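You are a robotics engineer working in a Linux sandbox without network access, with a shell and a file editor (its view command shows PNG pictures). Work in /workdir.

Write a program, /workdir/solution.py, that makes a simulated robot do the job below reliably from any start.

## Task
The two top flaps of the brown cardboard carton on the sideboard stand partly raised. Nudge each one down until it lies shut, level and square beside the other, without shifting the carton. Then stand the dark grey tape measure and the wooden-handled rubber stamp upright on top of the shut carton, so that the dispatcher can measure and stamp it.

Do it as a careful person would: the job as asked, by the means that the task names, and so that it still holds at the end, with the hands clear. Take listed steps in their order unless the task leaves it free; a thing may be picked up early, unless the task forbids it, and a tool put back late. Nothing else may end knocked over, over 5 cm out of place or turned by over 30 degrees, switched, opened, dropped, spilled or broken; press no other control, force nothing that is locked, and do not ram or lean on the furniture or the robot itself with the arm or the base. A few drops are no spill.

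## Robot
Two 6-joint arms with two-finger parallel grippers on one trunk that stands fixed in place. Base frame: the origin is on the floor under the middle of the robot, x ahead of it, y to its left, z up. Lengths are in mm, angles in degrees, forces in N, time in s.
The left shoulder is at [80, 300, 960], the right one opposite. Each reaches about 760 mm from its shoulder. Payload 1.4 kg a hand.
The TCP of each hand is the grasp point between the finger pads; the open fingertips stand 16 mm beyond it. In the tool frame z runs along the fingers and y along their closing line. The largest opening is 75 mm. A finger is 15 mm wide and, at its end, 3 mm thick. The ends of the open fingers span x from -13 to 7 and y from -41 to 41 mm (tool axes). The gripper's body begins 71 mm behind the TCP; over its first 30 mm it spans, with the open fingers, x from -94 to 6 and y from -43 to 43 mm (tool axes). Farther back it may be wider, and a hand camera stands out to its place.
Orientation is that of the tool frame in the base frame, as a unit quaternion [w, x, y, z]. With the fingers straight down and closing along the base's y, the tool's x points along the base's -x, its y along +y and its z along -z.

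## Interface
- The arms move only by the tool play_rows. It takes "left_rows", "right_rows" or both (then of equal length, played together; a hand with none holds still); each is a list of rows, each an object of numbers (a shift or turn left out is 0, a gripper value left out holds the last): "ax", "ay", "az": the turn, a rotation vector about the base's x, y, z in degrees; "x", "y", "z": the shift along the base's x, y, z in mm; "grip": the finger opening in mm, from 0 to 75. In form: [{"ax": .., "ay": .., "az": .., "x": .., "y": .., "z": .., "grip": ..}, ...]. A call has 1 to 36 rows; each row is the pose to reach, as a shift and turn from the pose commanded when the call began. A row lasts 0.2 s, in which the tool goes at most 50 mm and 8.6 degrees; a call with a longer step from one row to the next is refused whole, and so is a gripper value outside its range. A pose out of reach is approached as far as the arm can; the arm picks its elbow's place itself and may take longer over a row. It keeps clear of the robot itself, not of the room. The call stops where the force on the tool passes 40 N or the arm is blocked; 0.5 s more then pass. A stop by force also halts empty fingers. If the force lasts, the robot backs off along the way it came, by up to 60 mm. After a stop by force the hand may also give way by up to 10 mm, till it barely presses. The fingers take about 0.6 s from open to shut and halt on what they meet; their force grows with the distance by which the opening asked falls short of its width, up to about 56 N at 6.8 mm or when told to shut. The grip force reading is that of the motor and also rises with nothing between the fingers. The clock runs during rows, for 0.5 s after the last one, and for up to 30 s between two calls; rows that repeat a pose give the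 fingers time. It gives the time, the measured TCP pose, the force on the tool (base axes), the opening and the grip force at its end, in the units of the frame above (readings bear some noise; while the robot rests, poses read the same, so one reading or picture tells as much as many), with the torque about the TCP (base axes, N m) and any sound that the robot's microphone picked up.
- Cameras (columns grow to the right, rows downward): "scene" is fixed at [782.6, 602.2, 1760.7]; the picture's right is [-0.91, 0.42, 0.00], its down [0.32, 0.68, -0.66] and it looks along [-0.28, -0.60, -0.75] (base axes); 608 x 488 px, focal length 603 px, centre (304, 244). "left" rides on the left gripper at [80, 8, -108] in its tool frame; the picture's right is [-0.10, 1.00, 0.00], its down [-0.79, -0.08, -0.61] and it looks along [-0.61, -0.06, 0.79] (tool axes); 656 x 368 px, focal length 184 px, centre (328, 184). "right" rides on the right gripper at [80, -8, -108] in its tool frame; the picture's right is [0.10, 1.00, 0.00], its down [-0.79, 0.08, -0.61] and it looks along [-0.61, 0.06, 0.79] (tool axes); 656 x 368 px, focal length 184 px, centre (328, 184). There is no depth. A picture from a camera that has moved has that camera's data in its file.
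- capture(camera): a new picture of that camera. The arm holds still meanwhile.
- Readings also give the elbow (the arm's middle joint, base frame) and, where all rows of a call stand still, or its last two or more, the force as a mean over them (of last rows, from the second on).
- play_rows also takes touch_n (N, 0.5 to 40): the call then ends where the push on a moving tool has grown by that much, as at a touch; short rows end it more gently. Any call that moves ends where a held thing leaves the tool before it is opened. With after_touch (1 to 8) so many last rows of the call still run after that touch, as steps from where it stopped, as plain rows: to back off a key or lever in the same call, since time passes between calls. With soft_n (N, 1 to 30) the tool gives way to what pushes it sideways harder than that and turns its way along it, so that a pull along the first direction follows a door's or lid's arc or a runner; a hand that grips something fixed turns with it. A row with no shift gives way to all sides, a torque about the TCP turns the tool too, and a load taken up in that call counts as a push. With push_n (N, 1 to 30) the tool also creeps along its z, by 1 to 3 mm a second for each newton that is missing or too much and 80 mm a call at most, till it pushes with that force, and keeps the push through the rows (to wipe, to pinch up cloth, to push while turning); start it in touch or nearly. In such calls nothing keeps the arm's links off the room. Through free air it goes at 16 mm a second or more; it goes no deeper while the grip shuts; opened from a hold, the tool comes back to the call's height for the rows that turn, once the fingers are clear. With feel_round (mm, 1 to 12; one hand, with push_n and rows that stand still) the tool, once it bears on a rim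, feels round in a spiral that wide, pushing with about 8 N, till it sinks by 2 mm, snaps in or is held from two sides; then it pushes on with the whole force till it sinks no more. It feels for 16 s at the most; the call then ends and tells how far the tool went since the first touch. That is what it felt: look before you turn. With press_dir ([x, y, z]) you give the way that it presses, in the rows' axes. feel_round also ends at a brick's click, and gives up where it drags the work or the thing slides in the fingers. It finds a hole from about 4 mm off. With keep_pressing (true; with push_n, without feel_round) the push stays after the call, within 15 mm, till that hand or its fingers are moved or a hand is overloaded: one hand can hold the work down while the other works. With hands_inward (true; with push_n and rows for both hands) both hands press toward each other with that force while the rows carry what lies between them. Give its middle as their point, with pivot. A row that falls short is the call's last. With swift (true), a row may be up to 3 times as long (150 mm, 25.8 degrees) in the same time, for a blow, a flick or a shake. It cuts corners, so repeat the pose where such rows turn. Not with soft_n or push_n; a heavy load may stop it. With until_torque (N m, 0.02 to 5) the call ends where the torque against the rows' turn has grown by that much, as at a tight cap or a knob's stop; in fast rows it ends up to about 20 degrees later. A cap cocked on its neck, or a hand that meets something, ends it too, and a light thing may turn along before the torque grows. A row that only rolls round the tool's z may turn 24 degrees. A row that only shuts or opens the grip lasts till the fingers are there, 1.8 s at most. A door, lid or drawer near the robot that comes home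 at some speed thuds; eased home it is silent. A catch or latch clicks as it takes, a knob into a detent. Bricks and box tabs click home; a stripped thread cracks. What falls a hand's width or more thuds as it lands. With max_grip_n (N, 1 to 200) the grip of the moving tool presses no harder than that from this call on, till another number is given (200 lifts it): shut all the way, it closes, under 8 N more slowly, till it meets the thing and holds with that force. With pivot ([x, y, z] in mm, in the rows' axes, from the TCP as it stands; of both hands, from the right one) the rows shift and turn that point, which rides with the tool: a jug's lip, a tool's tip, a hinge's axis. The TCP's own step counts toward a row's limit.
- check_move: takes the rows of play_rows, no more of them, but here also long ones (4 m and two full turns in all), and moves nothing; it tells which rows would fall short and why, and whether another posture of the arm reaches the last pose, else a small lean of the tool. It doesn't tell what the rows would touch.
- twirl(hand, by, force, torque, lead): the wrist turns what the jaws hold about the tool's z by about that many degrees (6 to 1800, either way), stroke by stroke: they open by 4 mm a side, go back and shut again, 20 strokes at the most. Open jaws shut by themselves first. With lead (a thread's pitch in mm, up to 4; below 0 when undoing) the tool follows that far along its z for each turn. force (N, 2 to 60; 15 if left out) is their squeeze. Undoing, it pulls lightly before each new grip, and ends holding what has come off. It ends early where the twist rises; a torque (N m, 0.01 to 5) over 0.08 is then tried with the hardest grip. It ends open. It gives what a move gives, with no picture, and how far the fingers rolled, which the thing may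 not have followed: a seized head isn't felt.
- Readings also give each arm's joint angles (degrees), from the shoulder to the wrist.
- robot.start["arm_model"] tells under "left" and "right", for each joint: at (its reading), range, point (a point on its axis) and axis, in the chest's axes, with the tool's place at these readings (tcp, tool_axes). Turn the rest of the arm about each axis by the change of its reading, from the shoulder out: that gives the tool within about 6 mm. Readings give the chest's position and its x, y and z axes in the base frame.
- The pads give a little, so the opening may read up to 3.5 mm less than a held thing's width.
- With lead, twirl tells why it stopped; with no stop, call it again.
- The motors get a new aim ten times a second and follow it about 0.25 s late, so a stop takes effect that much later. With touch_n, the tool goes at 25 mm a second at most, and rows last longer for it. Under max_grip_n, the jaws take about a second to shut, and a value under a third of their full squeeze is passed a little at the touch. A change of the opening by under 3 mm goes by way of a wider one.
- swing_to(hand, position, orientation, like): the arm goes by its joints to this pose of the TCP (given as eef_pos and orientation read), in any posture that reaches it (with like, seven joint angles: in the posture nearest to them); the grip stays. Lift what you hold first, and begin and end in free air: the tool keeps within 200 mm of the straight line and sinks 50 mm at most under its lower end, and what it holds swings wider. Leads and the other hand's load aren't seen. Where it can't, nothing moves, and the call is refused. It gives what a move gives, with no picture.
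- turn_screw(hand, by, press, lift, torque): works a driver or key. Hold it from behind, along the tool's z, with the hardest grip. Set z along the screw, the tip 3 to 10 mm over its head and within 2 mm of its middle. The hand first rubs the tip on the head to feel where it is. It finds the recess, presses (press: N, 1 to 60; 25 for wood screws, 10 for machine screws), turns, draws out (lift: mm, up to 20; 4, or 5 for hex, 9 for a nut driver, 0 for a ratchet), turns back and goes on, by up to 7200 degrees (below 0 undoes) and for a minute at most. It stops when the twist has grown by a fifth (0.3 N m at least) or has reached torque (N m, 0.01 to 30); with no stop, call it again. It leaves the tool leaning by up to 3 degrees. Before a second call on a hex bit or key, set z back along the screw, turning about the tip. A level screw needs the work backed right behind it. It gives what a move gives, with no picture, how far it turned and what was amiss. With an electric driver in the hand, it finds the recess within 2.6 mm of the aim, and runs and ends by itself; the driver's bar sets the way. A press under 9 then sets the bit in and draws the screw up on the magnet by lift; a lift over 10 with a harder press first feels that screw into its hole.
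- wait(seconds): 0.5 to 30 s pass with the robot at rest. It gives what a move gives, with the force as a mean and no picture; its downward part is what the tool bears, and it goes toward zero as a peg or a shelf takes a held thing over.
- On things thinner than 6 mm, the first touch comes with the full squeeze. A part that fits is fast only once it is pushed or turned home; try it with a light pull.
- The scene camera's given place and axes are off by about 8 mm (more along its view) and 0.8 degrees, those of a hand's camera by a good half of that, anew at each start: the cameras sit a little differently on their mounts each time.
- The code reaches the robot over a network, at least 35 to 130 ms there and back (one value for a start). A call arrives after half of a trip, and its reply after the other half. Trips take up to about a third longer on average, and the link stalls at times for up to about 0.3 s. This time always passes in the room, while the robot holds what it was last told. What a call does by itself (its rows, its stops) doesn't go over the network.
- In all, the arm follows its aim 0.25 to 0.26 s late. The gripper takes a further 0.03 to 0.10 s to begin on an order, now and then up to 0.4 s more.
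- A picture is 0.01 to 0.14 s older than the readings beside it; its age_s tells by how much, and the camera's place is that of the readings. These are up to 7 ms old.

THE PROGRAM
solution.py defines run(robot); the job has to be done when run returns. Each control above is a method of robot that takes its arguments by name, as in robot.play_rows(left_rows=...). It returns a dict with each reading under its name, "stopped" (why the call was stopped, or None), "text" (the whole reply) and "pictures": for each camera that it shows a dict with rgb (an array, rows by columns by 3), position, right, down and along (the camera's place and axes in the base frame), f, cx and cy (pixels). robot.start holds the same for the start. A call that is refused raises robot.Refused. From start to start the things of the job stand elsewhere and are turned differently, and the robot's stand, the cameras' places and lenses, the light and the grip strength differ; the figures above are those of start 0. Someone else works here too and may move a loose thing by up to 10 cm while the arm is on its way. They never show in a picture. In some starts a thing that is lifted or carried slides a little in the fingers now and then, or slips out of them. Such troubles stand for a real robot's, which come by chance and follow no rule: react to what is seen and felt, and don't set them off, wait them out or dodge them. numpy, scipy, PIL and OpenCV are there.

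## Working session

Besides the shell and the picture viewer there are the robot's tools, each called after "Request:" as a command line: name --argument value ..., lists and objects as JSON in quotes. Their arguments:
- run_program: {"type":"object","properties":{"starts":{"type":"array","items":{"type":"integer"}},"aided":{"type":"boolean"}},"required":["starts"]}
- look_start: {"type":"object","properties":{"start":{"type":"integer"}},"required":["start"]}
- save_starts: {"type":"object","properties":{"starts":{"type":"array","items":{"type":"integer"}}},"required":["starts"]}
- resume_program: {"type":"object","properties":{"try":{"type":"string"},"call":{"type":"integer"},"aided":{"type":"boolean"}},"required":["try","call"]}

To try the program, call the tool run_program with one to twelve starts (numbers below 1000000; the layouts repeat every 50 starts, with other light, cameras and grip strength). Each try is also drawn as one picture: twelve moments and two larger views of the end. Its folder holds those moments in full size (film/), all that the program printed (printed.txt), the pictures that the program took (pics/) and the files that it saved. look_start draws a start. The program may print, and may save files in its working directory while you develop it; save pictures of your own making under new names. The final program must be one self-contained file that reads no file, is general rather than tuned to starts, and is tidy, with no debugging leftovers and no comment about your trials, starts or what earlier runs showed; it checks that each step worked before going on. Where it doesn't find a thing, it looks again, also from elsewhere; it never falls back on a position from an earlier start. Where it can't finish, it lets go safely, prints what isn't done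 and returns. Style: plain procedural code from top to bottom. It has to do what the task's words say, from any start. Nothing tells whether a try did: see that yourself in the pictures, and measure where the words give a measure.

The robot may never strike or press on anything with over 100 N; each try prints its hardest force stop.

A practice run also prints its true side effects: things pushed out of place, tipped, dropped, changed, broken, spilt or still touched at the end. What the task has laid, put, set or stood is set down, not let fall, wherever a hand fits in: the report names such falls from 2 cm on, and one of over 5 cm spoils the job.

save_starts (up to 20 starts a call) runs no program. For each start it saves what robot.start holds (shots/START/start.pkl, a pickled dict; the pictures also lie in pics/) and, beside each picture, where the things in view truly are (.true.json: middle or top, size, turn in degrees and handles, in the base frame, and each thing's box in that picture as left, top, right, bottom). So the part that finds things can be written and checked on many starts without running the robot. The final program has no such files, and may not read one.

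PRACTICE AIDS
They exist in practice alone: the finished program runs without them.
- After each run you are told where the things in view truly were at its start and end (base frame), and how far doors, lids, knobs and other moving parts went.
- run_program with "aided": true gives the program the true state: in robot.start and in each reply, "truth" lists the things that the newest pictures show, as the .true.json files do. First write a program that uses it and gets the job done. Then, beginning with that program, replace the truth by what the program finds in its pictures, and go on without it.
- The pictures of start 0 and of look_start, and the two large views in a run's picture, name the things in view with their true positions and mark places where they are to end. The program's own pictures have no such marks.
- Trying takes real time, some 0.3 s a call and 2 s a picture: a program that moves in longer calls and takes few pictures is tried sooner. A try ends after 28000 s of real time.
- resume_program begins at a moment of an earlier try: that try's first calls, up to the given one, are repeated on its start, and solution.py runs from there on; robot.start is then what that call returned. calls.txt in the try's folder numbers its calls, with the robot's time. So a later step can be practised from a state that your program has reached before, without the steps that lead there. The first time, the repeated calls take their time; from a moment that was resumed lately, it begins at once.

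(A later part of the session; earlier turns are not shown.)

Request:
run_program --starts '[0,1,2,3,4,6,7,8,9,10,11,12]' --aided true

```text
start 0: the program ran to its end; ended at 107 s after 69 calls; force stops 0; side effects: none; picture: runs/007_start0/film.png
truly, at the start (base frame, mm): untaped carton front flap middle [537.0, 101.0, 1076.0], turned to 34.8 degrees (shut 0.0, open 170.0); untaped carton back flap middle [653.0, 77.0, 1076.0], turned to 34.9 degrees (shut 0.0, open 170.0); tape measure middle [502.0, -208.0, 953.0], turned 104.0 degrees; untaped carton middle [595.0, 89.0, 983.0], turned -101.0 degrees; rubber stamp middle [528.0, 357.0, 959.0], turned 177.0 degrees; right case latch middle [437.0, 577.0, 934.0], turned to 100.0 degrees (shut 0.0, open 100.0); pin box middle [658.0, 148.0, 954.0], turned -101.0 degrees
truly, at the end (base frame, mm): untaped carton front flap middle [546.0, 102.0, 1048.0], turned to -0.0 degrees (shut 0.0, open 170.0); untaped carton back flap middle [645.0, 81.0, 1048.0], turned to -0.0 degrees (shut 0.0, open 170.0); tape measure middle [624.0, 161.0, 1083.0], turned 165.0 degrees; untaped carton middle [595.0, 91.0, 983.0], turned -102.0 degrees; rubber stamp middle [557.0, 51.0, 1089.0], turned 143.0 degrees
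truly, parts that move: untaped carton front flap turns from 0 (shut) to 170 (open) degrees: 34.8 at the start, -0 to 34.8 on the way, -0 at the end; untaped carton back flap turns from 0 (shut) to 170 (open) degrees: 34.9 at the start, -0 to 34.9 on the way, -0 at the end; right case latch turns from 0 (shut) to 100 (open) degrees: 100 at the start, 100 to 100 on the way, 100 at the end; left case latch turns from 0 (shut) to 100 (open) degrees: 100 at the start, 100 to 100 on the way, 100 at the end; tool case lid turns from 180 (shut) to 0 (open) degrees: -0 at the start, -0 to -0 on the way, -0 at the end
{'tape measure': np.True_, 'rubber stamp': np.True_}
clock 107 calls 69

start 1: the program ran to its end; ended at 149 s after 91 calls; force stops 0; side effects: none; picture: runs/007_start1/film.png
truly, at the start (base frame, mm): untaped carton front flap middle [566.0, -67.0, 1076.0], turned to 34.8 degrees (shut 0.0, open 170.0); untaped carton back flap middle [484.0, 19.0, 1076.0], turned to 34.9 degrees (shut 0.0, open 170.0); tape measure middle [510.0, -281.0, 953.0], turned -73.0 degrees; untaped carton middle [525.0, -24.0, 983.0], turned 43.0 degrees; rubber stamp middle [694.0, 261.0, 959.0], turned 100.0 degrees; pin box middle [440.0, -36.0, 954.0], turned 43.0 degrees; bolt box middle [527.0, 47.0, 954.0], turned 43.0 degrees; right case latch middle [537.0, 577.0, 934.0], turned to 100.0 degrees (shut 0.0, open 100.0); fourth sideboard door middle [421.0, 280.0, 477.0], turned to 0.0 degrees (shut 0.0, open 100.0)
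truly, at the end (base frame, mm): untaped carton front flap middle [565.0, -59.0, 1048.0], turned to -0.0 degrees (shut 0.0, open 170.0); untaped carton back flap middle [494.0, 12.0, 1048.0], turned to -0.0 degrees (shut 0.0, open 170.0); tape measure middle [534.0, -55.0, 1083.0], turned 28.0 degrees; untaped carton middle [529.0, -23.0, 983.0], turned 45.0 degrees; rubber stamp middle [555.0, 51.0, 1089.0], turned 77.0 degrees; pin box middle [444.0, -38.0, 954.0], turned 45.0 degrees
truly, parts that move: untaped carton front flap turns from 0 (shut) to 170 (open) degrees: 34.8 at the start, -0 to 34.8 on the way, -0 at the end; untaped carton back flap turns from 0 (shut) to 170 (open) degrees: 34.9 at the start, -0 to 34.9 on the way, -0 at the end; right case latch turns from 0 (shut) to 100 (open) degrees: 100 at the start, 100 to 100 on the way, 100 at the end; fourth sideboard door turns from 0 (shut) to 100 (open) degrees: 0 at the start, 0 to 0 on the way, 0 at the end
{'tape measure': np.True_, 'rubber stamp': np.True_}
clock 149 calls 91

start 2: the program ran to its end; ended at 165 s after 113 calls; force stops 0; side effects: none; picture: runs/007_start2/film.png
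truly, at the start (base frame, mm): untaped carton front flap middle [586.0, 36.0, 1076.0], turned to 34.8 degrees (shut 0.0, open 170.0); untaped carton back flap middle [468.0, 22.0, 1076.0], turned to 34.9 degrees (shut 0.0, open 170.0); tape measure middle [681.0, -323.0, 953.0], turned 91.0 degrees; untaped carton middle [527.0, 29.0, 983.0], turned 96.0 degrees; rubber stamp middle [497.0, 333.0, 959.0], turned 84.0 degrees; pin box middle [485.0, -46.0, 954.0], turned 96.0 degrees; right case latch middle [537.0, 577.0, 934.0], turned to 100.0 degrees (shut 0.0, open 100.0); fourth sideboard door middle [421.0, 280.0, 477.0], turned to 0.0 degrees (shut 0.0, open 100.0)
truly, at the end (base frame, mm): untaped carton front flap middle [577.0, 35.0, 1048.0], turned to -0.0 degrees (shut 0.0, open 170.0); untaped carton back flap middle [477.0, 23.0, 1048.0], turned to -0.0 degrees (shut 0.0, open 170.0); tape measure middle [535.0, -43.0, 1083.0], turned -152.0 degrees; untaped carton middle [527.0, 29.0, 983.0], turned 96.0 degrees; rubber stamp middle [513.0, 58.0, 1089.0], turned 52.0 degrees; right case latch middle [537.0, 577.0, 934.0], turned to 100.0 degrees (shut 0.0, open 100.0)
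truly, parts that move: untaped carton front flap turns from 0 (shut) to 170 (open) degrees: 34.8 at the start, -0 to 34.8 on the way, -0 at the end; untaped carton back flap turns from 0 (shut) to 170 (open) degrees: 34.9 at the start, -0 to 34.9 on the way, -0 at the end; right case latch turns from 0 (shut) to 100 (open) degrees: 100 at the start, 100 to 100 on the way, 100 at the end; fourth sideboard door turns from 0 (shut) to 100 (open) degrees: 0 at the start, 0 to 0 on the way, 0 at the end; left case latch turns from 0 (shut) to 100 (open) degrees: 100 at the start, 100 to 100 on the way, 100 at the end
{'tape measure': np.True_, 'rubber stamp': np.True_}
clock 164 calls 113

start 3: the program ran to its end; ended at 131 s after 91 calls; force stops 0; side effects: none; picture: runs/007_start3/film.png
truly, at the start (base frame, mm): untaped carton front flap middle [528.0, 2.0, 1076.0], turned to 34.8 degrees (shut 0.0, open 170.0); untaped carton back flap middle [424.0, -54.0, 1076.0], turned to 34.9 degrees (shut 0.0, open 170.0); tape measure middle [685.0, -146.0, 953.0], turned 168.0 degrees; untaped carton middle [476.0, -26.0, 983.0], turned 118.0 degrees; rubber stamp middle [445.0, 265.0, 959.0], turned 146.0 degrees; bolt box middle [408.0, -6.0, 954.0], turned 118.0 degrees; right case latch middle [487.0, 627.0, 934.0], turned to 100.0 degrees (shut 0.0, open 100.0); pin box middle [465.0, -111.0, 954.0], turned 118.0 degrees
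truly, at the end (base frame, mm): untaped carton front flap middle [521.0, -2.0, 1048.0], turned to -0.0 degrees (shut 0.0, open 170.0); untaped carton back flap middle [432.0, -50.0, 1048.0], turned to -0.0 degrees (shut 0.0, open 170.0); tape measure middle [539.0, -67.0, 1083.0], turned -155.0 degrees; untaped carton middle [476.0, -26.0, 983.0], turned 118.0 degrees; rubber stamp middle [433.0, -20.0, 1089.0], turned 111.0 degrees; right case latch middle [487.0, 627.0, 934.0], turned to 100.0 degrees (shut 0.0, open 100.0)
truly, parts that move: untaped carton front flap turns from 0 (shut) to 170 (open) degrees: 34.8 at the start, -0 to 34.8 on the way, -0 at the end; untaped carton back flap turns from 0 (shut) to 170 (open) degrees: 34.9 at the start, -0 to 34.9 on the way, -0 at the end; right case latch turns from 0 (shut) to 100 (open) degrees: 100 at the start, 100 to 100 on the way, 100 at the end
{'tape measure': np.True_, 'rubber stamp': np.True_}
clock 130 calls 91

start 4: the program ran to its end; ended at 110 s after 72 calls; force stops 0; side effects: none; picture: runs/007_start4/film.png
truly, at the start (base frame, mm): untaped carton front flap middle [752.0, 41.0, 1076.0], turned to 34.8 degrees (shut 0.0, open 170.0); untaped carton back flap middle [634.0, 43.0, 1076.0], turned to 34.9 degrees (shut 0.0, open 170.0); tape measure middle [449.0, -148.0, 953.0], turned 136.0 degrees; untaped carton middle [693.0, 42.0, 983.0], turned 89.0 degrees; rubber stamp middle [582.0, 214.0, 959.0], turned 0.0 degrees; right case latch middle [487.0, 627.0, 934.0], turned to 100.0 degrees (shut 0.0, open 100.0); bolt box middle [644.0, 93.0, 954.0], turned 89.0 degrees
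truly, at the end (base frame, mm): untaped carton front flap middle [744.0, 41.0, 1048.0], turned to -0.0 degrees (shut 0.0, open 170.0); untaped carton back flap middle [643.0, 43.0, 1048.0], turned to -0.0 degrees (shut 0.0, open 170.0); tape measure middle [671.0, 118.0, 1083.0], turned 163.0 degrees; untaped carton middle [694.0, 42.0, 983.0], turned 89.0 degrees; rubber stamp middle [668.0, 12.0, 1089.0], turned 12.0 degrees
truly, parts that move: untaped carton front flap turns from 0 (shut) to 170 (open) degrees: 34.8 at the start, -0 to 34.8 on the way, -0 at the end; untaped carton back flap turns from 0 (shut) to 170 (open) degrees: 34.9 at the start, -0 to 34.9 on the way, -0 at the end; right case latch turns from 0 (shut) to 100 (open) degrees: 100 at the start, 100 to 100 on the way, 100 at the end
{'tape measure': np.True_, 'rubber stamp': np.True_}
clock 110 calls 72

start 6: the program ran to its end; ended at 102 s after 65 calls; force stops 0; side effects: none; picture: runs/007_start6/film.png
truly, at the start (base frame, mm): untaped carton front flap middle [611.0, 35.0, 1076.0], turned to 34.8 degrees (shut 0.0, open 170.0); untaped carton back flap middle [493.0, 17.0, 1076.0], turned to 34.9 degrees (shut 0.0, open 170.0); tape measure middle [441.0, -226.0, 953.0], turned -146.0 degrees; untaped carton middle [552.0, 26.0, 983.0], turned 98.0 degrees; rubber stamp middle [698.0, 302.0, 959.0], turned -168.0 degrees; bolt box middle [495.0, 68.0, 954.0], turned 98.0 degrees; right case latch middle [487.0, 627.0, 934.0], turned to 100.0 degrees (shut 0.0, open 100.0); pin box middle [513.0, -51.0, 954.0], turned 98.0 degrees
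truly, at the end (base frame, mm): untaped carton front flap middle [602.0, 33.0, 1048.0], turned to -0.0 degrees (shut 0.0, open 170.0); untaped carton back flap middle [502.0, 19.0, 1048.0], turned to -0.0 degrees (shut 0.0, open 170.0); tape measure middle [579.0, -39.0, 1083.0], turned -152.0 degrees; untaped carton middle [552.0, 26.0, 983.0], turned 98.0 degrees; rubber stamp middle [538.0, 67.0, 1089.0], turned 167.0 degrees; right case latch middle [487.0, 627.0, 934.0], turned to 100.0 degrees (shut 0.0, open 100.0)
truly, parts that move: untaped carton front flap turns from 0 (shut) to 170 (open) degrees: 34.8 at the start, -0 to 34.8 on the way, -0 at the end; untaped carton back flap turns from 0 (shut) to 170 (open) degrees: 34.9 at the start, -0 to 34.9 on the way, -0 at the end; right case latch turns from 0 (shut) to 100 (open) degrees: 100 at the start, 100 to 100 on the way, 100 at the end; tool case lid turns from 180 (shut) to 0 (open) degrees: -0 at the start, -0 to -0 on the way, -0 at the end
{'tape measure': np.True_, 'rubber stamp': np.True_}
clock 102 calls 65

start 7: the program ran to its end; ended at 135 s after 96 calls; force stops 0; side effects: none; picture: runs/007_start7/film.png
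truly, at the start (base frame, mm): untaped carton front flap middle [752.0, 54.0, 1076.0], turned to 34.8 degrees (shut 0.0, open 170.0); untaped carton back flap middle [636.0, 26.0, 1076.0], turned to 34.9 degrees (shut 0.0, open 170.0); tape measure middle [636.0, -192.0, 953.0], turned -75.0 degrees; untaped carton middle [694.0, 40.0, 983.0], turned 104.0 degrees; rubber stamp middle [493.0, 255.0, 959.0], turned 149.0 degrees; right case latch middle [537.0, 577.0, 934.0], turned to 100.0 degrees (shut 0.0, open 100.0); fourth sideboard door middle [421.0, 280.0, 477.0], turned to 0.0 degrees (shut 0.0, open 100.0); pin box middle [662.0, -40.0, 954.0], turned 104.0 degrees
truly, at the end (base frame, mm): untaped carton front flap middle [746.0, 54.0, 1048.0], turned to -0.0 degrees (shut 0.0, open 170.0); untaped carton back flap middle [648.0, 28.0, 1048.0], turned to -0.0 degrees (shut 0.0, open 170.0); tape measure middle [677.0, -50.0, 1083.0], turned -157.0 degrees; untaped carton middle [697.0, 41.0, 983.0], turned 105.0 degrees; rubber stamp middle [627.0, 109.0, 1089.0], turned 136.0 degrees; right case latch middle [537.0, 577.0, 934.0], turned to 100.0 degrees (shut 0.0, open 100.0)
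truly, parts that move: untaped carton front flap turns from 0 (shut) to 170 (open) degrees: 34.8 at the start, -0 to 34.8 on the way, -0 at the end; untaped carton back flap turns from 0 (shut) to 170 (open) degrees: 34.9 at the start, -0 to 34.9 on the way, -0 at the end; right case latch turns from 0 (shut) to 100 (open) degrees: 100 at the start, 100 to 100 on the way, 100 at the end; fourth sideboard door turns from 0 (shut) to 100 (open) degrees: 0 at the start, 0 to 0 on the way, 0 at the end
{'tape measure': np.True_, 'rubber stamp': np.True_}
clock 135 calls 96

start 8: the program ran to its end; ended at 100 s after 68 calls; force stops 0; side effects: none; picture: runs/007_start8/film.png
truly, at the start (base frame, mm): untaped carton front flap middle [533.0, 104.0, 1076.0], turned to 34.8 degrees (shut 0.0, open 170.0); untaped carton back flap middle [499.0, -10.0, 1076.0], turned to 34.9 degrees (shut 0.0, open 170.0); tape measure middle [569.0, -339.0, 953.0], turned -1.0 degrees; untaped carton middle [516.0, 47.0, 983.0], turned 163.0 degrees; rubber stamp middle [505.0, 230.0, 959.0], turned 146.0 degrees; right case latch middle [487.0, 527.0, 934.0], turned to 100.0 degrees (shut 0.0, open 100.0); bolt box middle [454.0, 14.0, 954.0], turned 163.0 degrees; pin box middle [568.0, -21.0, 954.0], turned 163.0 degrees; hex socket middle [670.0, 510.0, 936.0], turned -90.0 degrees
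truly, at the end (base frame, mm): untaped carton front flap middle [531.0, 95.0, 1048.0], turned to -0.0 degrees (shut 0.0, open 170.0); untaped carton back flap middle [501.0, -1.0, 1048.0], turned to -0.0 degrees (shut 0.0, open 170.0); tape measure middle [521.0, 21.0, 1083.0], turned 33.0 degrees; untaped carton middle [516.0, 47.0, 983.0], turned 163.0 degrees; rubber stamp middle [455.0, 101.0, 1089.0], turned 153.0 degrees; right case latch middle [487.0, 527.0, 934.0], turned to 100.0 degrees (shut 0.0, open 100.0); hex socket middle [670.0, 510.0, 936.0], turned -90.0 degrees
truly, parts that move: untaped carton front flap turns from 0 (shut) to 170 (open) degrees: 34.8 at the start, -0 to 34.8 on the way, -0 at the end; untaped carton back flap turns from 0 (shut) to 170 (open) degrees: 34.9 at the start, -0 to 34.9 on the way, -0 at the end; right case latch turns from 0 (shut) to 100 (open) degrees: 100 at the start, 100 to 100 on the way, 100 at the end
{'tape measure': np.True_, 'rubber stamp': np.True_}
clock 100 calls 68

start 9: the program ran to its end; ended at 112 s after 74 calls; force stops 0; side effects: none; picture: runs/007_start9/film.png
truly, at the start (base frame, mm): untaped carton front flap middle [507.0, 60.0, 1076.0], turned to 34.8 degrees (shut 0.0, open 170.0); untaped carton back flap middle [555.0, -48.0, 1076.0], turned to 34.9 degrees (shut 0.0, open 170.0); tape measure middle [494.0, -230.0, 953.0], turned -37.0 degrees; untaped carton middle [531.0, 6.0, 983.0], turned -156.0 degrees; rubber stamp middle [649.0, 248.0, 959.0], turned -126.0 degrees; right case latch middle [487.0, 627.0, 934.0], turned to 100.0 degrees (shut 0.0, open 100.0); bolt box middle [505.0, -60.0, 954.0], turned -156.0 degrees; pin box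 middle [615.0, -12.0, 954.0], turned -156.0 degrees
truly, at the end (base frame, mm): untaped carton front flap middle [512.0, 53.0, 1048.0], turned to -0.0 degrees (shut 0.0, open 170.0); untaped carton back flap middle [553.0, -40.0, 1048.0], turned to -0.0 degrees (shut 0.0, open 170.0); tape measure middle [468.0, -57.0, 1083.0], turned 31.0 degrees; untaped carton middle [533.0, 6.0, 983.0], turned -156.0 degrees; rubber stamp middle [531.0, 45.0, 1089.0], turned -149.0 degrees; bolt box middle [507.0, -60.0, 954.0], turned -156.0 degrees; pin box middle [617.0, -11.0, 954.0], turned -156.0 degrees
truly, parts that move: untaped carton front flap turns from 0 (shut) to 170 (open) degrees: 34.8 at the start, -0 to 34.8 on the way, -0 at the end; untaped carton back flap turns from 0 (shut) to 170 (open) degrees: 34.9 at the start, -0 to 34.9 on the way, -0 at the end; right case latch turns from 0 (shut) to 100 (open) degrees: 100 at the start, 100 to 100 on the way, 100 at the end
{'tape measure': np.True_, 'rubber stamp': np.True_}
clock 112 calls 74

start 10: the program ran to its end; ended at 103 s after 65 calls; force stops 0; side effects: none; picture: runs/007_start10/film.png
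truly, at the start (base frame, mm): untaped carton front flap middle [638.0, -64.0, 1076.0], turned to 34.8 degrees (shut 0.0, open 170.0); untaped carton back flap middle [626.0, 54.0, 1076.0], turned to 34.9 degrees (shut 0.0, open 170.0); tape measure middle [486.0, -319.0, 953.0], turned -54.0 degrees; untaped carton middle [632.0, -5.0, 983.0], turned 6.0 degrees; rubber stamp middle [517.0, 325.0, 959.0], turned 98.0 degrees; right case latch middle [437.0, 527.0, 934.0], turned to 100.0 degrees (shut 0.0, open 100.0); tool case middle [560.0, 615.0, 937.0], turned -90.0 degrees; left case latch middle [437.0, 703.0, 934.0], turned to 100.0 degrees (shut 0.0, open 100.0)
truly, at the end (base frame, mm): untaped carton front flap middle [638.0, -55.0, 1048.0], turned to -0.0 degrees (shut 0.0, open 170.0); untaped carton back flap middle [627.0, 45.0, 1048.0], turned to -0.0 degrees (shut 0.0, open 170.0); tape measure middle [601.0, -55.0, 1083.0], turned 26.0 degrees; untaped carton middle [632.0, -5.0, 983.0], turned 6.0 degrees; rubber stamp middle [560.0, 35.0, 1089.0], turned 69.0 degrees; hex socket middle [650.0, 540.0, 936.0], turned -90.0 degrees
truly, parts that move: untaped carton front flap turns from 0 (shut) to 170 (open) degrees: 34.8 at the start, -0 to 34.8 on the way, -0 at the end; untaped carton back flap turns from 0 (shut) to 170 (open) degrees: 34.9 at the start, -0 to 34.9 on the way, -0 at the end; right case latch turns from 0 (shut) to 100 (open) degrees: 100 at the start, 100 to 100 on the way, 100 at the end; left case latch turns from 0 (shut) to 100 (open) degrees: 100 at the start, 100 to 100 on the way, 100 at the end; tool case lid turns from 180 (shut) to 0 (open) degrees: -0 at the start, -0 to -0 on the way, -0 at the end
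{'tape measure': np.True_, 'rubber stamp': np.True_}
clock 103 calls 65

start 11: the program ran to its end; ended at 134 s after 94 calls; force stops 0; side effects: none; picture: runs/007_start11/film.png
truly, at the start (base frame, mm): untaped carton front flap middle [495.0, 136.0, 1076.0], turned to 34.8 degrees (shut 0.0, open 170.0); untaped carton back flap middle [537.0, 24.0, 1076.0], turned to 34.9 degrees (shut 0.0, open 170.0); tape measure middle [554.0, -164.0, 953.0], turned 126.0 degrees; untaped carton middle [516.0, 80.0, 983.0], turned -159.0 degrees; rubber stamp middle [395.0, 290.0, 959.0], turned 6.0 degrees; right case latch middle [437.0, 527.0, 934.0], turned to 100.0 degrees (shut 0.0, open 100.0); bolt box middle [487.0, 16.0, 954.0], turned -159.0 degrees; pin box middle [599.0, 58.0, 954.0], turned -159.0 degrees; hex socket middle [620.0, 510.0, 936.0], turned -90.0 degrees; tool case middle [560.0, 615.0, 937.0], turned -90.0 degrees; hex socket middle [650.0, 540.0, 936.0], turned -90.0 degrees; left case latch middle [437.0, 703.0, 934.0], turned to 100.0 degrees (shut 0.0, open 100.0)
truly, at the end (base frame, mm): untaped carton front flap middle [498.0, 127.0, 1048.0], turned to -0.0 degrees (shut 0.0, open 170.0); untaped carton back flap middle [534.0, 33.0, 1048.0], turned to -0.0 degrees (shut 0.0, open 170.0); tape measure middle [520.0, 40.0, 1083.0], turned -144.0 degrees; untaped carton middle [516.0, 80.0, 983.0], turned -159.0 degrees; rubber stamp middle [578.0, 136.0, 1089.0], turned -8.0 degrees; right case latch middle [437.0, 527.0, 934.0], turned to 100.0 degrees (shut 0.0, open 100.0); hex socket middle [620.0, 510.0, 936.0], turned -90.0 degrees; hex socket middle [650.0, 540.0, 936.0], turned -90.0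 degrees; tool case middle [560.0, 615.0, 937.0], turned -90.0 degrees
truly, parts that move: untaped carton front flap turns from 0 (shut) to 170 (open) degrees: 34.8 at the start, -0 to 34.8 on the way, -0 at the end; untaped carton back flap turns from 0 (shut) to 170 (open) degrees: 34.9 at the start, -0 to 34.9 on the way, -0 at the end; right case latch turns from 0 (shut) to 100 (open) degrees: 100 at the start, 100 to 100 on the way, 100 at the end; left case latch turns from 0 (shut) to 100 (open) degrees: 100 at the start, 100 to 100 on the way, 100 at the end
{'tape measure': np.True_, 'rubber stamp': np.True_}
clock 134 calls 94

start 12: the program ran to its end; ended at 139 s after 97 calls; force stops 0; side effects: none; picture: runs/007_start12/film.png
truly, at the start (base frame, mm): untaped carton front flap middle [537.0, 42.0, 1076.0], turned to 34.8 degrees (shut 0.0, open 170.0); untaped carton back flap middle [555.0, 160.0, 1076.0], turned to 34.9 degrees (shut 0.0, open 170.0); tape measure middle [584.0, -130.0, 953.0], turned -58.0 degrees; untaped carton middle [546.0, 101.0, 983.0], turned -8.0 degrees; rubber stamp middle [661.0, 279.0, 959.0], turned 15.0 degrees; pin box middle [484.0, 161.0, 954.0], turned -8.0 degrees; bolt box middle [603.0, 143.0, 954.0], turned -8.0 degrees; right case latch middle [487.0, 627.0, 934.0], turned to 100.0 degrees (shut 0.0, open 100.0)
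truly, at the end (base frame, mm): untaped carton front flap middle [539.0, 51.0, 1048.0], turned to -0.0 degrees (shut 0.0, open 170.0); untaped carton back flap middle [553.0, 151.0, 1048.0], turned to -0.0 degrees (shut 0.0, open 170.0); tape measure middle [506.0, 57.0, 1083.0], turned 38.0 degrees; untaped carton middle [546.0, 101.0, 983.0], turned -8.0 degrees; rubber stamp middle [573.0, 130.0, 1089.0], turned -14.0 degrees
truly, parts that move: untaped carton front flap turns from 0 (shut) to 170 (open) degrees: 34.8 at the start, -0 to 34.8 on the way, -0 at the end; untaped carton back flap turns from 0 (shut) to 170 (open) degrees: 34.9 at the start, -0 to 34.9 on the way, -0 at the end; right case latch turns from 0 (shut) to 100 (open) degrees: 100 at the start, 100 to 100 on the way, 100 at the end
{'tape measure': np.True_, 'rubber stamp': np.True_}
clock 139 calls 97
```

```bash
cd /workdir; for s in 0 1 7 9; do echo == $s; awk '/stand_on_carton/{exit} /plan_nudge =>|lower_to_rest|TRUTH| \. [lr] /' runs/007_start$s/log.txt | sed -n '5,$p' | sed -E 's/ +/ /g; s/ T \[[^]]*\] o [0-9.]+ g [0-9.]+//; s/\| measure.*t[0-9]+ \|//' | cut -c1-150 | grep -v "lower_to_rest [lr]"; done
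```

```text
== 0
[ 5 10.5] . l 12 -> [ 555.8 88.8 1168.3] A(h-22 t56 r-75) F [-7.1 3.3 -6.4] 
[ 6 10.5] TRUTH carton [595. 89. 983.] y-101 t0  34.8 | 34.9
[ 7 13.5] . l 9 -> [ 561.3 85.7 1098.4] A(h-22 t56 r-75) F [ 6.2 -0.5 4. ] ['heard: thud']
[ 8 14.6] . l 2 -> [ 562. 86. 1098.] A(h-22 t57 r-75) F [ 4.4 -1.5 5.5] 
[ 9 15.6] . l 2 -> [ 563.3 85.1 1098. ] A(h-22 t58 r-75) F [ 4.5 -0.8 4.2] 
[ 9 15.6] lower_to_rest => True cpu 0.0
[ 10 17.4] . l 6 -> [ 557.1 87.5 1170.6] A(h-22 t57 r-75) F [-8.9 2.4 -7.4] 
[ 11 20.4] . l 11 -> [ 342.6 296.8 1149. ] A(h-0 t38 r-0) F [ 1.5 -1.9 1.6] 
[ 12 20.4] TRUTH carton [595. 89. 983.] y-101 t0  -0.0 | 34.8
[ 12 20.4] plan_nudge => (left, ([ 646.7 82.8 1168.1], A(h-21 t64 r-95)), ([ 652.3 80.6 1092.4], A(h-21 t56 r-95))) cpu 0.4
[ 13 25.0] . l 15 -> [ 645. 88.2 1169.4] A(h-20 t64 r-95) F [-2.7 0.5 -0.5] 
[ 14 25.0] TRUTH carton [595. 89. 983.] y-101 t0  -0.0 | 34.8
[ 15 27.7] . l 8 -> [ 651.2 83.1 1109.1] A(h-21 t57 r-95) F [ 7.6 -0.9 4.7] 
[ 16 28.8] . l 2 -> [ 652.9 82.2 1099.2] A(h-21 t57 r-95) F [ 5.9 -1.6 5. ] ['heard: thud']
[ 17 29.8] . l 2 -> [ 655.3 81.8 1099.2] A(h-20 t58 r-95) F [ 6.4 -1.9 5.4] 
[ 18 30.9] . l 2 -> [ 656.9 81. 1099.2] A(h-21 t59 r-95) F [ 6.1 -1.8 4.3] 
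[ 18 30.9] lower_to_rest => True cpu 0.0
[ 19 32.8] . l 6 -> [ 648.9 82.9 1163.1] A(h-20 t64 r-95) F [11.2 -1.7 5.5] 
[ 20 36.5] . l 15 -> [ 343.3 298.7 1148.8] A(h-1 t37 r-1) F [ 3.3 -1.5 6.9] 
[ 21 36.5] TRUTH carton [595. 89. 983.] y-101 t0  -0.0 | -0.0
== 1
[ 6 9.0] TRUTH carton [525. -24. 983.] y43 t0  34.8 | 34.9
[ 6 9.0] plan_nudge => (left, ([ 513.6 28.4 1161.3], A(h-33 t52 r55)), ([ 513.6 28.4 1086. ], A(h-33 t52 r55))) cpu 0.9
[ 7 14.6] . l 13 -> [ 512.6 30. 1161.2] A(h-34 t52 r54) F [-6.6 6.5 -6.6] 
[ 8 14.6] TRUTH carton [525. -24. 983.] y43 t0  34.8 | 34.9
[ 9 17.2] . l 8 -> [ 517.6 25.7 1097.1] A(h-34 t53 r55) F [ 3.7 -1.9 4.1] ['heard: thud']
[ 10 18.2] . l 2 -> [ 518. 25.3 1097.3] A(h-34 t54 r55) F [ 6.1 -3.4 6.8] 
[ 11 19.1] . l 2 -> [ 519.5 26.1 1097.4] A(h-34 t55 r55) F [ 3.4 -3.1 4.3] 
[ 11 19.1] lower_to_rest => True cpu 0.0
[ 12 20.9] . l 6 -> [ 513. 29.7 1163.2] A(h-34 t53 r55) F [-8.8 6.4 -9.4] 
[ 13 24.3] . l 14 -> [ 342.8 299.1 1148.3] A(h-0 t37 r0) F [ 2.8 -0.7 3.8] 
[ 14 24.3] TRUTH carton [525. -24. 983.] y43 t0  34.8 | -0.0
[ 14 24.3] plan_nudge => (right, ([ 565.2 -43.8 1167.2], A(h27 t52 r-95)), ([ 565.2 -43.8 1091.6], A(h27 t52 r-95))) cpu 0.7
[ 15 29.6] . r 18 -> [ 564.5 -45. 1170.6] A(h27 t52 r-94) F [-8.4 -5.8 -7.8] 
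[ 16 29.6] TRUTH carton [525. -24. 983.] y43 t0  34.8 | -0.0
[ 17 32.2] . r 8 -> [ 566.2 -43.1 1095.8] A(h27 t52 r-95) F [4.3 2. 3.4] 
[ 18 33.1] . r 2 -> [ 566.9 -42.9 1091.9] A(h27 t52 r-95) F [6. 4.4 3.8] ['heard: thud']
[ 19 34.1] . r 2 -> [ 568. -42.4 1091.6] A(h27 t53 r-95) F [4.6 2.8 5.3] 
[ 20 35.0] . r 2 -> [ 567.6 -42.5 1091.8] A(h27 t54 r-95) F [4.8 3.4 6.1] 
[ 20 35.0] lower_to_rest => True cpu 0.0
[ 21 36.8] . r 6 -> [ 564.1 -45.6 1171.2] A(h26 t53 r-95) F [2. 1.5 3. ] 
[ 22 41.2] . r 19 -> [ 342.3 -300.2 1147.2] A(h-0 t38 r-1) F [ 1.7 -0.4 2.7] 
[ 23 41.2] TRUTH carton [525. -24. 983.] y43 t0  -0.0 | -0.0
== 7
[ 6 8.9] TRUTH carton [694. 40. 983.] y104 t0  34.8 | 34.9
[ 6 8.9] plan_nudge => (left, ([ 649.7 71.3 1171.3], A(h-22 t64 r-95)), ([ 655.3 69.1 1092.4], A(h-22 t56 r-95))) cpu 0.4
[ 7 14.6] . l 16 -> [ 647.4 76. 1172. ] A(h-22 t63 r-95) F [-11.2 4.9 -6.4] 
[ 8 14.6] TRUTH carton [694. 40. 983.] y104 t0  34.8 | 34.9
[ 9 17.3] . l 9 -> [ 655.4 70.2 1112.1] A(h-21 t58 r-95) F [1.4 0. 2.4] 
[ 10 18.3] . l 2 -> [ 655.6 70.4 1100.6] A(h-22 t57 r-95) F [ 2.9 -0.7 2. ] 
[ 11 19.2] . l 2 -> [ 656.4 70.3 1087.3] A(h-21 t56 r-95) F [ 4.6 -1.1 2.1] 
[ 12 20.2] . l 2 -> [ 657.3 70.7 1085.6] A(h-21 t57 r-95) F [11.7 -3. 5.2] ['heard: thud']
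[ 13 21.1] . l 2 -> [ 657.4 70.3 1085.3] A(h-21 t57 r-95) F [ 5.7 -1.4 4.5] 
[ 13 21.1] lower_to_rest => True cpu 0.0
[ 14 22.9] . l 6 -> [ 651.9 71.6 1160.4] A(h-21 t63 r-95) F [ 0. -0.5 -2.3] 
[ 15 26.5] . l 15 -> [ 343.7 299.9 1148.3] A(h-0 t37 r-1) F [ 3. -2.2 3.9] 
[ 16 26.5] TRUTH carton [694. 40. 983.] y104 t0  34.8 | -0.0
[ 16 26.5] plan_nudge => (left, ([ 700.4 156.6 1165.2], A(h-42 t88 r-75)), ([ 704.6 152.8 1091.3], A(h-42 t80 r-75))) cpu 0.1
[ 17 30.4] . l 14 -> [ 697.1 158.1 1175.7] A(h-42 t89 r-74) F [ 1. -0.8 3.3] 
[ 18 31.4] . l 2 -> [ 703.1 156.9 1159.8] A(h-43 t88 r-75) F [ 3.3 -0.2 1.4] 
[ 19 31.4] TRUTH carton [694. 40. 983.] y104 t0  34.8 | -0.0
[ 20 33.7] . l 7 -> [ 702.7 154.2 1111.2] A(h-43 t82 r-74) F [-2.6 0.3 1.5] 
[ 21 34.7] . l 2 -> [ 702.6 154.2 1103.2] A(h-43 t81 r-74) F [2.8 0.8 2.8] 
[ 22 35.8] . l 2 -> [ 702.8 154.2 1091.3] A(h-42 t81 r-75) F [11.3 0.4 3.4] 
[ 23 36.8] . l 2 -> [ 703.6 154.1 1089. ] A(h-42 t81 r-74) F [6.3 0. 3.2] ['heard: thud']
[ 24 37.7] . l 2 -> [ 704.4 154.2 1088.7] A(h-42 t82 r-74) F [5.9 0.1 3.8] 
[ 25 38.7] . l 2 -> [ 704.4 153.9 1088.7] A(h-42 t83 r-73) F [6.2 0.6 4.4] 
[ 25 38.7] lower_to_rest => True cpu 0.0
[ 26 40.4] . l 6 -> [ 702.7 154.9 1152.5] A(h-42 t87 r-75) F [-2.1 0. -1.8] 
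[ 27 43.9] . l 14 -> [ 342.5 299. 1148.5] A(h-1 t37 r-1) F [ 2.5 -0.3 4.3] 
[ 28 43.9] TRUTH carton [694. 40. 983.] y104 t0  -0.0 | -0.0
== 9
[ 5 10.9] . l 14 -> [ 528.4 46.3 1166.8] A(h-29 t48 r-95) F [-7.5 3. -6.2] 
[ 6 10.9] TRUTH carton [531. 6. 983.] y-156 t0  34.8 | 34.9
[ 7 13.6] . l 8 -> [ 532.5 44.2 1102.6] A(h-29 t49 r-95) F [ 4.4 -1.8 4.9] ['heard: thud']
[ 8 14.7] . l 2 -> [ 534.4 42.7 1102.8] A(h-29 t50 r-95) F [ 5.2 -1.7 4.1] 
[ 9 15.9] . l 2 -> [ 535.5 42.3 1102.8] A(h-29 t51 r-95) F [ 5.2 -2.2 5.2] 
[ 9 15.9] lower_to_rest => True cpu 0.0
[ 10 17.8] . l 6 -> [ 528.8 45. 1168.4] A(h-29 t48 r-95) F [-6.9 3. -5.6] 
[ 11 21.1] . l 13 -> [ 342.7 298.7 1149. ] A(h-0 t37 r-0) F [1.9 0.4 2.6] 
[ 12 21.1] TRUTH carton [531. 6. 983.] y-156 t0  -0.0 | 34.8
[ 12 21.1] plan_nudge => (right, ([ 560.3 -25. 1168.1], A(h28 t52 r-95)), ([ 560.3 -25. 1091.6], A(h28 t52 r-95))) cpu 0.8
[ 13 26.8] . r 19 -> [ 557.8 -27.1 1169. ] A(h29 t52 r-95) F [-8.3 -5.5 -6.2] 
[ 14 26.8] TRUTH carton [531. 6. 983.] y-156 t0  -0.0 | 34.8
[ 15 29.7] . r 9 -> [ 562.1 -23.6 1093.4] A(h29 t52 r-95) F [7.2 4.7 2.6] 
[ 16 30.9] . r 2 -> [ 562.5 -23.5 1092.5] A(h29 t52 r-95) F [5.4 3.6 2.5] 
[ 17 31.9] . r 2 -> [ 563.8 -22.8 1092.4] A(h29 t53 r-95) F [3.5 2.6 2.4] 
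[ 17 31.9] lower_to_rest => True cpu 0.0
[ 18 33.7] . r 6 -> [ 559.7 -25.7 1170.6] A(h29 t52 r-95) F [-8.9 -6.9 -8.5] 
[ 19 38.5] . r 20 -> [ 342. -300.3 1147.1] A(h-0 t37 r-1) F [1.8 0.3 2.2] 
[ 20 38.5] TRUTH carton [531. 6. 983.] y-156 t0  -0.0 | -0.0
```

```bash
cd /workdir; for s in 1 7 9; do echo == $s; awk '/carry_to_carton \{/{p=1} p&&/TRUTH| \. [lr] |set_down [lr]|lower_to_rest [lr]/{print} /carry_to_carton =>/{p=0}' runs/007_start$s/log.txt | sed -E 's/ +/ /g; s/ T \[[^]]*\]//; s/ g [0-9.]+//' | cut -c1-160; done
```

```text
== 1
[ 59 103.8] . r 3 -> [ 500.6 -269.8 979. ] A(h17 t45 r1) F [-3. -0.7 -5.2] o 31.8 
[ 60 107.8] . r 16 -> [ 523.5 -65. 1126.9] A(h28 t47 r-0) F [-6. -3.4 -6.7] o 31.8 
[ 61 107.8] set_down right tape measure ([36. 2. 29.5], A(h-178 t49 r-166)) [ 529.8 -59.4 1050. ] A(h27 t49 r-0) R[-1. 0.2 -1.8]
[ 62 109.1] . r 3 -> [ 528. -61.7 1100.4] A(h29 t46 r1) F [8.4 3.9 4.1] o 31.8 
[ 63 110.3] . r 3 -> [ 529.6 -60.2 1115.2] A(h30 t47 r1) F [-2.7 -0.4 -5.1] o 31.8 
[ 64 112.0] . r 6 -> [ 532.7 -59.1 1097.1] A(h30 t49 r1) F [5. 3.4 4.9] o 31.8 
[ 64 112.0] lower_to_rest right 1066.55 1
[ 65 113.0] . r 2 -> [ 532.8 -58.8 1096.8] A(h30 t49 r1) F [5.2 3.3 6.6] o 31.8 
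[ 66 115.4] . r 5 -> [ 532.5 -58.5 1097. ] A(h30 t49 r1) F [-0.6 1.3 0.6] o 61.9 
[ 67 117.1] . r 6 -> [ 499. -76.1 1124.9] A(h30 t49 r1) F [2.2 1.2 0.3] o 61.9 
[ 68 118.5] . r 4 -> [ 463.5 -95.8 1156.3] A(h29 t49 r1) F [-0.5 0.5 -3.1] o 61.9 
[ 68 118.5] TRUTH carton [529. -23. 983.] y45 t0 | measure [ 534. -55. 1083.] y28 t1 | stamp [694. 261. 959.] y100 t0 | -0.0 | -0.0
[ 81 134.5] . l 3 -> [ 694. 261.3 1018.9] A(h-5 t56 r1) F [-12.4 0. -3.8] o 29.4 
[ 82 138.1] . l 13 -> [ 551.9 52.6 1149.2] A(h-27 t54 r0) F [ 3.9 -0.8 2.8] o 29.4 
[ 83 138.1] set_down left rubber stamp ([43.8 1.7 30.7], A(h180 t53 r-77)) [ 553.1 54.7 1050. ] A(h-26 t54 r0) R[0.5 2.2 1.6]
[ 84 139.4] . l 3 -> [ 554.5 51. 1121.4] A(h-28 t55 r0) F [ 5.6 -2.7 4.8] o 29.4 
[ 85 140.7] . l 4 -> [ 555.1 51.1 1114.7] A(h-28 t57 r1) F [ 3.9 -3.1 7. ] o 29.4 
[ 85 140.7] lower_to_rest left 1073.46 1
[ 86 141.7] . l 2 -> [ 554.8 51.3 1114.6] A(h-27 t58 r1) F [ 3.6 -2.3 5.7] o 29.4 
[ 87 143.8] . l 5 -> [ 554.6 51.1 1114.2] A(h-28 t58 r1) F [-2.5 1.8 -2. ] o 59.5 
[ 88 145.6] . l 6 -> [ 521.2 68.7 1133.2] A(h-28 t55 r1) F [-0.6 -0.3 -1.9] o 59.5 
[ 89 146.8] . l 3 -> [ 488.1 87.2 1173. ] A(h-27 t56 r1) F [ 1.6 -1.3 1. ] o 59.5 
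[ 89 146.8] TRUTH carton [529. -23. 983.] y45 t0 | measure [ 534. -55. 1083.] y28 t1 | stamp [ 555. 51. 1089.] y77 t0 | -0.0 | -0.0
== 7
[ 66 93.8] . r 3 -> [ 621.5 -189.2 986.6] A(h-26 t66 r-5) F [-8.4 -4.2 -4.5] o 32.0 
[ 67 97.1] . r 13 -> [ 664.4 -53.9 1117.3] A(h22 t71 r-2) F [-0.8 -0.6 -0.5] o 32.0 
[ 68 97.1] set_down right tape measure ([45.5 4.7 20. ], A(h-177 t68 r-169)) [ 673.9 -43. 1050. ] A(h23 t75 r-2) R[ 0.7 3.3 -0.7]
[ 69 98.3] . r 3 -> [ 668.8 -50.4 1119.2] A(h23 t77 r-3) F [10.5 4.4 6.8] o 31.8 
[ 70 99.7] . r 4 -> [ 670. -49. 1119.5] A(h23 t80 r-3) F [4.6 1.2 4.7] o 31.8 
[ 70 99.7] lower_to_rest right 1069.23 1
[ 71 100.7] . r 2 -> [ 670.6 -49.4 1119.6] A(h23 t81 r-3) F [-1.8 -1.3 2.7] o 31.8 
[ 72 102.8] . r 5 -> [ 670.8 -50.4 1120.9] A(h23 t81 r-3) F [-1.6 -0.8 -0.5] o 40.8 
[ 73 104.7] . r 7 -> [ 641. -60.3 1142. ] A(h22 t81 r-3) F [ 1.9 0.9 -0.4] o 35.5 
[ 74 105.9] . r 3 -> [ 608.7 -71.7 1179.8] A(h23 t82 r-3) F [6.1 2.1 3.1] o 35.5 
[ 74 105.9] TRUTH carton [697. 41. 983.] y105 t0 | measure [ 677. -50. 1083.] y-157 t1 | stamp [493. 255. 959.] y149 t0 | -0.0 | -0.0
[ 86 121.0] . l 3 -> [504.8 252.4 992.7] A(h-6 t53 r-2) F [-0.8 -1.3 -3.1] o 29.0 
[ 87 124.5] . l 14 -> [ 630.1 113.2 1145.2] A(h-18 t64 r-0) F [-6. 2.5 -4.6] o 29.0 
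[ 88 124.5] set_down left rubber stamp ([52. -0.1 29.9], A(h180 t57 r-22)) [ 637.7 108.7 1050. ] A(h-18 t63 r-0) R[ 1.1 -3. -1. ]
[ 89 125.7] . l 3 -> [ 633.2 110.2 1128.9] A(h-18 t61 r-2) F [-10.5 3.5 -6.9] o 29.0 
[ 90 127.1] . l 4 -> [ 634.5 110. 1103.6] A(h-18 t59 r-2) F [ 6.3 -1.7 3.2] o 29.0 
[ 90 127.1] lower_to_rest left 1079.97 1
[ 91 128.0] . l 2 -> [ 634.6 108.8 1101.9] A(h-18 t60 r-2) F [-2.6 1. -0.6] o 29.0 
[ 92 129.6] . l 5 -> [ 635.2 109.6 1100.8] A(h-18 t60 r-2) F [ 0.7 0.6 -0.6] o 58.5 
[ 93 131.1] . l 5 -> [ 601.6 120.5 1122.9] A(h-18 t60 r-2) F [ 5.3 -2. 2. ] o 58.5 
[ 94 132.3] . l 3 -> [ 565.4 133.1 1153.1] A(h-18 t61 r-2) F [ 6.6 -1.3 3.8] o 58.5 
[ 94 132.3] TRUTH carton [697. 41. 983.] y105 t0 | measure [ 677. -50. 1083.] y-157 t1 | stamp [ 627. 109. 1089.] y136 t0 | -0.0 | -0.0
== 9
[ 35 57.8] . r 3 -> [ 488.8 -231.2 989.2] A(h-35 t32 r-4) F [-5.2 -1.2 -5.2] o 31.9 
[ 36 61.5] . r 14 -> [ 462.8 -64.4 1126.7] A(h30 t37 r1) F [4.7 1.6 1.8] o 31.9 
[ 37 61.5] set_down right tape measure ([25.8 0.8 38.7], A(h180 t34 r-8)) [ 469.3 -56.2 1050. ] A(h31 t39 r1) R[ 0.3 -0.7 1. ]
[ 38 63.0] . r 3 -> [ 464.4 -62.3 1098.9] A(h30 t34 r1) F [6.5 3.6 2.2] o 31.9 
[ 39 64.2] . r 3 -> [ 463.7 -60.2 1125.4] A(h30 t38 r1) F [-2.4 -1.5 -2.9] o 31.9 
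[ 40 65.2] . r 2 -> [ 466. -59. 1113.] A(h30 t37 r1) F [4.8 2.1 2.3] o 31.9 
[ 41 66.2] . r 2 -> [ 466.8 -58.4 1113.6] A(h30 t37 r1) F [-0.4 -1.1 -4. ] o 31.9 
[ 42 68.1] . r 6 -> [ 464.8 -59.6 1099.2] A(h30 t38 r1) F [-6.9 -4. -7.5] o 31.9 
[ 42 68.1] lower_to_rest right 1066.33 1
[ 43 69.1] . r 2 -> [ 465. -60.1 1099.3] A(h30 t38 r1) F [3.2 1.9 7.6] o 31.9 
[ 44 71.6] . r 5 -> [ 464.5 -60. 1099.6] A(h30 t38 r1) F [0.8 0.2 0.1] o 61.4 
[ 45 73.4] . r 6 -> [ 434.8 -77.5 1125.6] A(h30 t38 r1) F [3.4 1.2 0.9] o 61.4 
[ 46 75.0] . r 4 -> [ 400.9 -95.8 1160.2] A(h30 t38 r1) F [-3.6 -2.6 -7.4] o 61.4 
[ 46 75.0] TRUTH carton [533. 6. 983.] y-156 t0 | measure [ 468. -57. 1083.] y31 t1 | stamp [649. 248. 959.] y-126 t0 | -0.0 | -0.0
[ 63 96.0] . l 3 -> [ 650.8 245. 1024.8] A(h-6 t54 r-4) F [-7.6 1.7 -3.6] o 29.4 
[ 64 99.8] . l 14 -> [ 529. 44.1 1146.7] A(h-29 t52 r-0) F [ 3.1 -2.3 2.8] o 29.4 
[ 65 99.8] set_down left rubber stamp ([44.1 -0. 34.5], A(h179 t51 r-115)) [ 529.8 43.4 1050. ] A(h-29 t51 r-0) R[ 4.3 1. -1.9]
[ 66 101.2] . l 3 -> [ 530.1 41.7 1120.8] A(h-29 t53 r-4) F [ 5.9 -3.2 4.8] o 29.4 
[ 67 102.2] . l 2 -> [ 531.3 43.1 1123.7] A(h-29 t53 r-4) F [ 1.1 -0.4 -0.7] o 29.4 
[ 68 103.8] . l 5 -> [ 531.5 43.3 1120.2] A(h-29 t56 r-4) F [-3.4 1.8 -0.3] o 29.4 
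[ 68 103.8] lower_to_rest left 1075.96 1
[ 69 104.9] . l 2 -> [ 532.7 42.5 1120.4] A(h-29 t57 r-4) F [ 4.2 -3.3 7.5] o 29.4 
[ 70 106.5] . l 5 -> [ 530.7 43.3 1105.6] A(h-29 t54 r-4) F [-3.4 1.6 -2.4] o 58.9 
[ 71 108.3] . l 6 -> [ 501.2 59.6 1139.9] A(h-29 t53 r-4) F [-0.2 -0.5 -2. ] o 58.9 
[ 72 109.5] . l 3 -> [ 466.9 78.1 1176. ] A(h-29 t54 r-4) F [ 4.9 -2.6 5.5] o 58.9 
[ 72 109.5] TRUTH carton [533. 6. 983.] y-156 t0 | measure [ 468. -57. 1083.] y31 t1 | stamp [ 531. 45. 1089.] y-149 t0 | -0.0 | -0.0
```

```bash
cd /workdir; cat > dev/sum.py <<'EOF'
import sys,re,glob,numpy as np
# compact trace: plans, grips, and every change of the true state
for d in sys.argv[1:]:
    out=[];last={}
    for l in open(d+'/log.txt'):
        m=re.match(r'\[\s*(\d+)\s+[\d.]+\]\s*(.*)',l)
        if not m: out.append(l.strip());continue
        n,t=m.groups()
        if t.startswith('TRUTH'):
            for k,v,y,ti in re.findall(r'(\w+) \[([^\]]*)\] y(-?\d+) t(\w+)',t):
                v=np.array(v.split()+[y,ti],float)
                if k in last and abs(v-last[k]).max()>1.5: out.append(f"<{k[:2]}@{n} {' '.join('%d'%x for x in v-last[k])}>")
                if k not in last or abs(v-last[k]).max()>1.5: last[k]=v
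        elif t.startswith('approach =>'):
            m=re.search(r'hand=(\w).*tilt=(\d+).*opening=(\d+).*direct=(\w)',t); out.append('A:'+('/'.join(m.groups()) if m else 'None'))
        elif t.startswith('search_thing =>'): out.append(re.search(r'(\.\d+)\) cpu',t).group(1))
        elif t.startswith('grip =>'): out.append('g%.0f'%float(t.split()[2]))
        elif 'STOP' in t: out.append(f'STOP@{n}:'+t.split('STOP')[1][:40])
        elif re.match(r'\w+ => (False|None)',t) and t.split()[0] not in('nudge_flap','let_go','stand_on_carton','park_all'): out.append(f'!{t.split()[0]}@{n}')
        elif t.startswith('nudge_flap') and '=>' not in t: out.append('F')
        elif t.startswith('find_anew') and '=>' not in t: out.append(f'ANEW@{n}')
        if 'heard' in t: out.append(f'*{n}')
    print(d.split('/')[-1],' '.join(out))
EOF
python3 dev/sum.py $(ls -dv runs/007*)
```

```text
007_start0 .72 .70 F *7 F *16 .79 .73 .65 A:l/63/75/T g32 !settle@40 !set_down@40 !carry_to_carton@40 g62 <ca@45 0 2 0 -1 0> <me@45 122 369 130 61 -1> .70 .69 g75 .63 .64 A:l/54/75/T g29 g59 <st@67 29 -306 130 -34 0> .60
007_start1 .94 .69 F *9 F *18 .82 .80 .81 .80 .70 <ca@34 4 1 0 2 0> .66 A:r/30/75/F g32 g62 <me@46 4 6 0 92 0> .95 .90 g75 .84 .78 A:r/48/75/T g32 g62 <me@68 20 220 130 9 0> .70 .84 .74 .66 A:l/54/75/T g29 g60 <st@89 -139 -210 130 -23 0> .68
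007_start2 .70 .52 F *11 F *21 .79 .79 .73 A:r/63/75/F g32 g62 <me@50 10 0 0 -237 0> .69 .80 .71 .84 g75 .75 .74 A:None ANEW@66 .75 .83 .80 .85 A:r/60/75/T g32 g62 <me@89 -156 280 130 -6 0> .65 .87 .81 .67 A:l/48/75/T g29 g59 <st@111 16 -275 130 -32 0> .64
007_start3 .79 .71 F *7 F *15 .79 .72 .79 A:r/57/75/F g35 g64 <me@42 15 -9 0 -309 0> .73 .83 g75 .70 .74 A:r/57/75/T g32 g62 <me@67 -161 88 130 -14 0> .72 .87 .81 .73 A:l/48/75/T g29 g59 <st@89 -12 -285 130 -35 0> .70
007_start4 .89 .81 F F *16 .88 .73 .70 .69 .79 .74 A:l/63/75/T g32 g35 <me@47 222 266 130 27 0> .71 .50 g75 .46 .49 A:l/69/75/T g29 g32 <st@70 86 -202 130 12 0> .68
007_start6 .87 .82 F *7 F *16 .81 .82 .84 A:r/57/75/T g32 !settle@37 !set_down@37 !carry_to_carton@37 g62 <me@43 138 187 130 -6 -1> .65 .67 .65 .56 A:l/54/75/T g29 g59 <st@63 -160 -235 130 335 0> .57
007_start7 .85 .76 F *12 F *23 .78 .78 .78 A:r/66/75/F g32 g62 <me@45 -7 4 0 232 0> .72 .70 .70 g75 .68 .67 <ca@60 3 1 0 1 0> A:r/69/75/T g32 g41 <me@74 48 138 130 -314 0> .66 .80 .74 .67 A:l/57/75/T g29 g58 <st@94 134 -146 130 -13 0> .66
007_start8 .79 .82 F *7 F *16 .88 .87 .78 A:r/54/75/T g32 g62 <me@42 -48 360 130 34 0> .79 .76 .68 .61 A:l/48/75/T g28 g59 <st@66 -50 -129 130 7 0> .63
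007_start9 .85 .84 F *7 F .82 .79 .78 g58 .83 <ca@30 2 0 0 0 0> .74 A:r/33/58/T g32 g61 <me@46 -26 173 130 68 0> .88 .70 .72 .63 A:l/51/75/T g29 g59 <st@72 -118 -203 130 -23 0> .53
007_start10 .91 .69 F *9 F *16 .83 .81 .82 A:r/60/75/T g32 g62 <me@40 115 264 130 80 0> .85 .83 .76 .73 A:l/57/75/T g29 g59 <st@63 43 -290 130 -29 0> .62
007_start11 .88 .73 F *7 F *15 .67 .68 .66 A:r/48/75/F g32 g62 <me@37 8 22 0 -259 0> .81 .83 g75 .73 .68 A:None ANEW@49 .71 .81 .72 .75 A:r/54/75/T g32 g62 <me@71 -42 182 130 -11 0> .68 .78 .74 .61 A:l/51/75/T g29 g32 <st@92 183 -154 130 -14 0> .69
007_start12 .86 .70 F *10 F *21 .90 .79 .86 A:r/63/75/F g32 g62 <me@47 -2 -12 0 92 0> .77 .81 g75 .86 .81 A:r/57/75/T g32 !settle@66 !set_down@66 !carry_to_carton@66 g62 <me@72 -76 199 130 4 0> .66 .71 .79 .69 A:l/54/75/T g29 g59 <st@95 -88 -149 130 -29 0> .58
```

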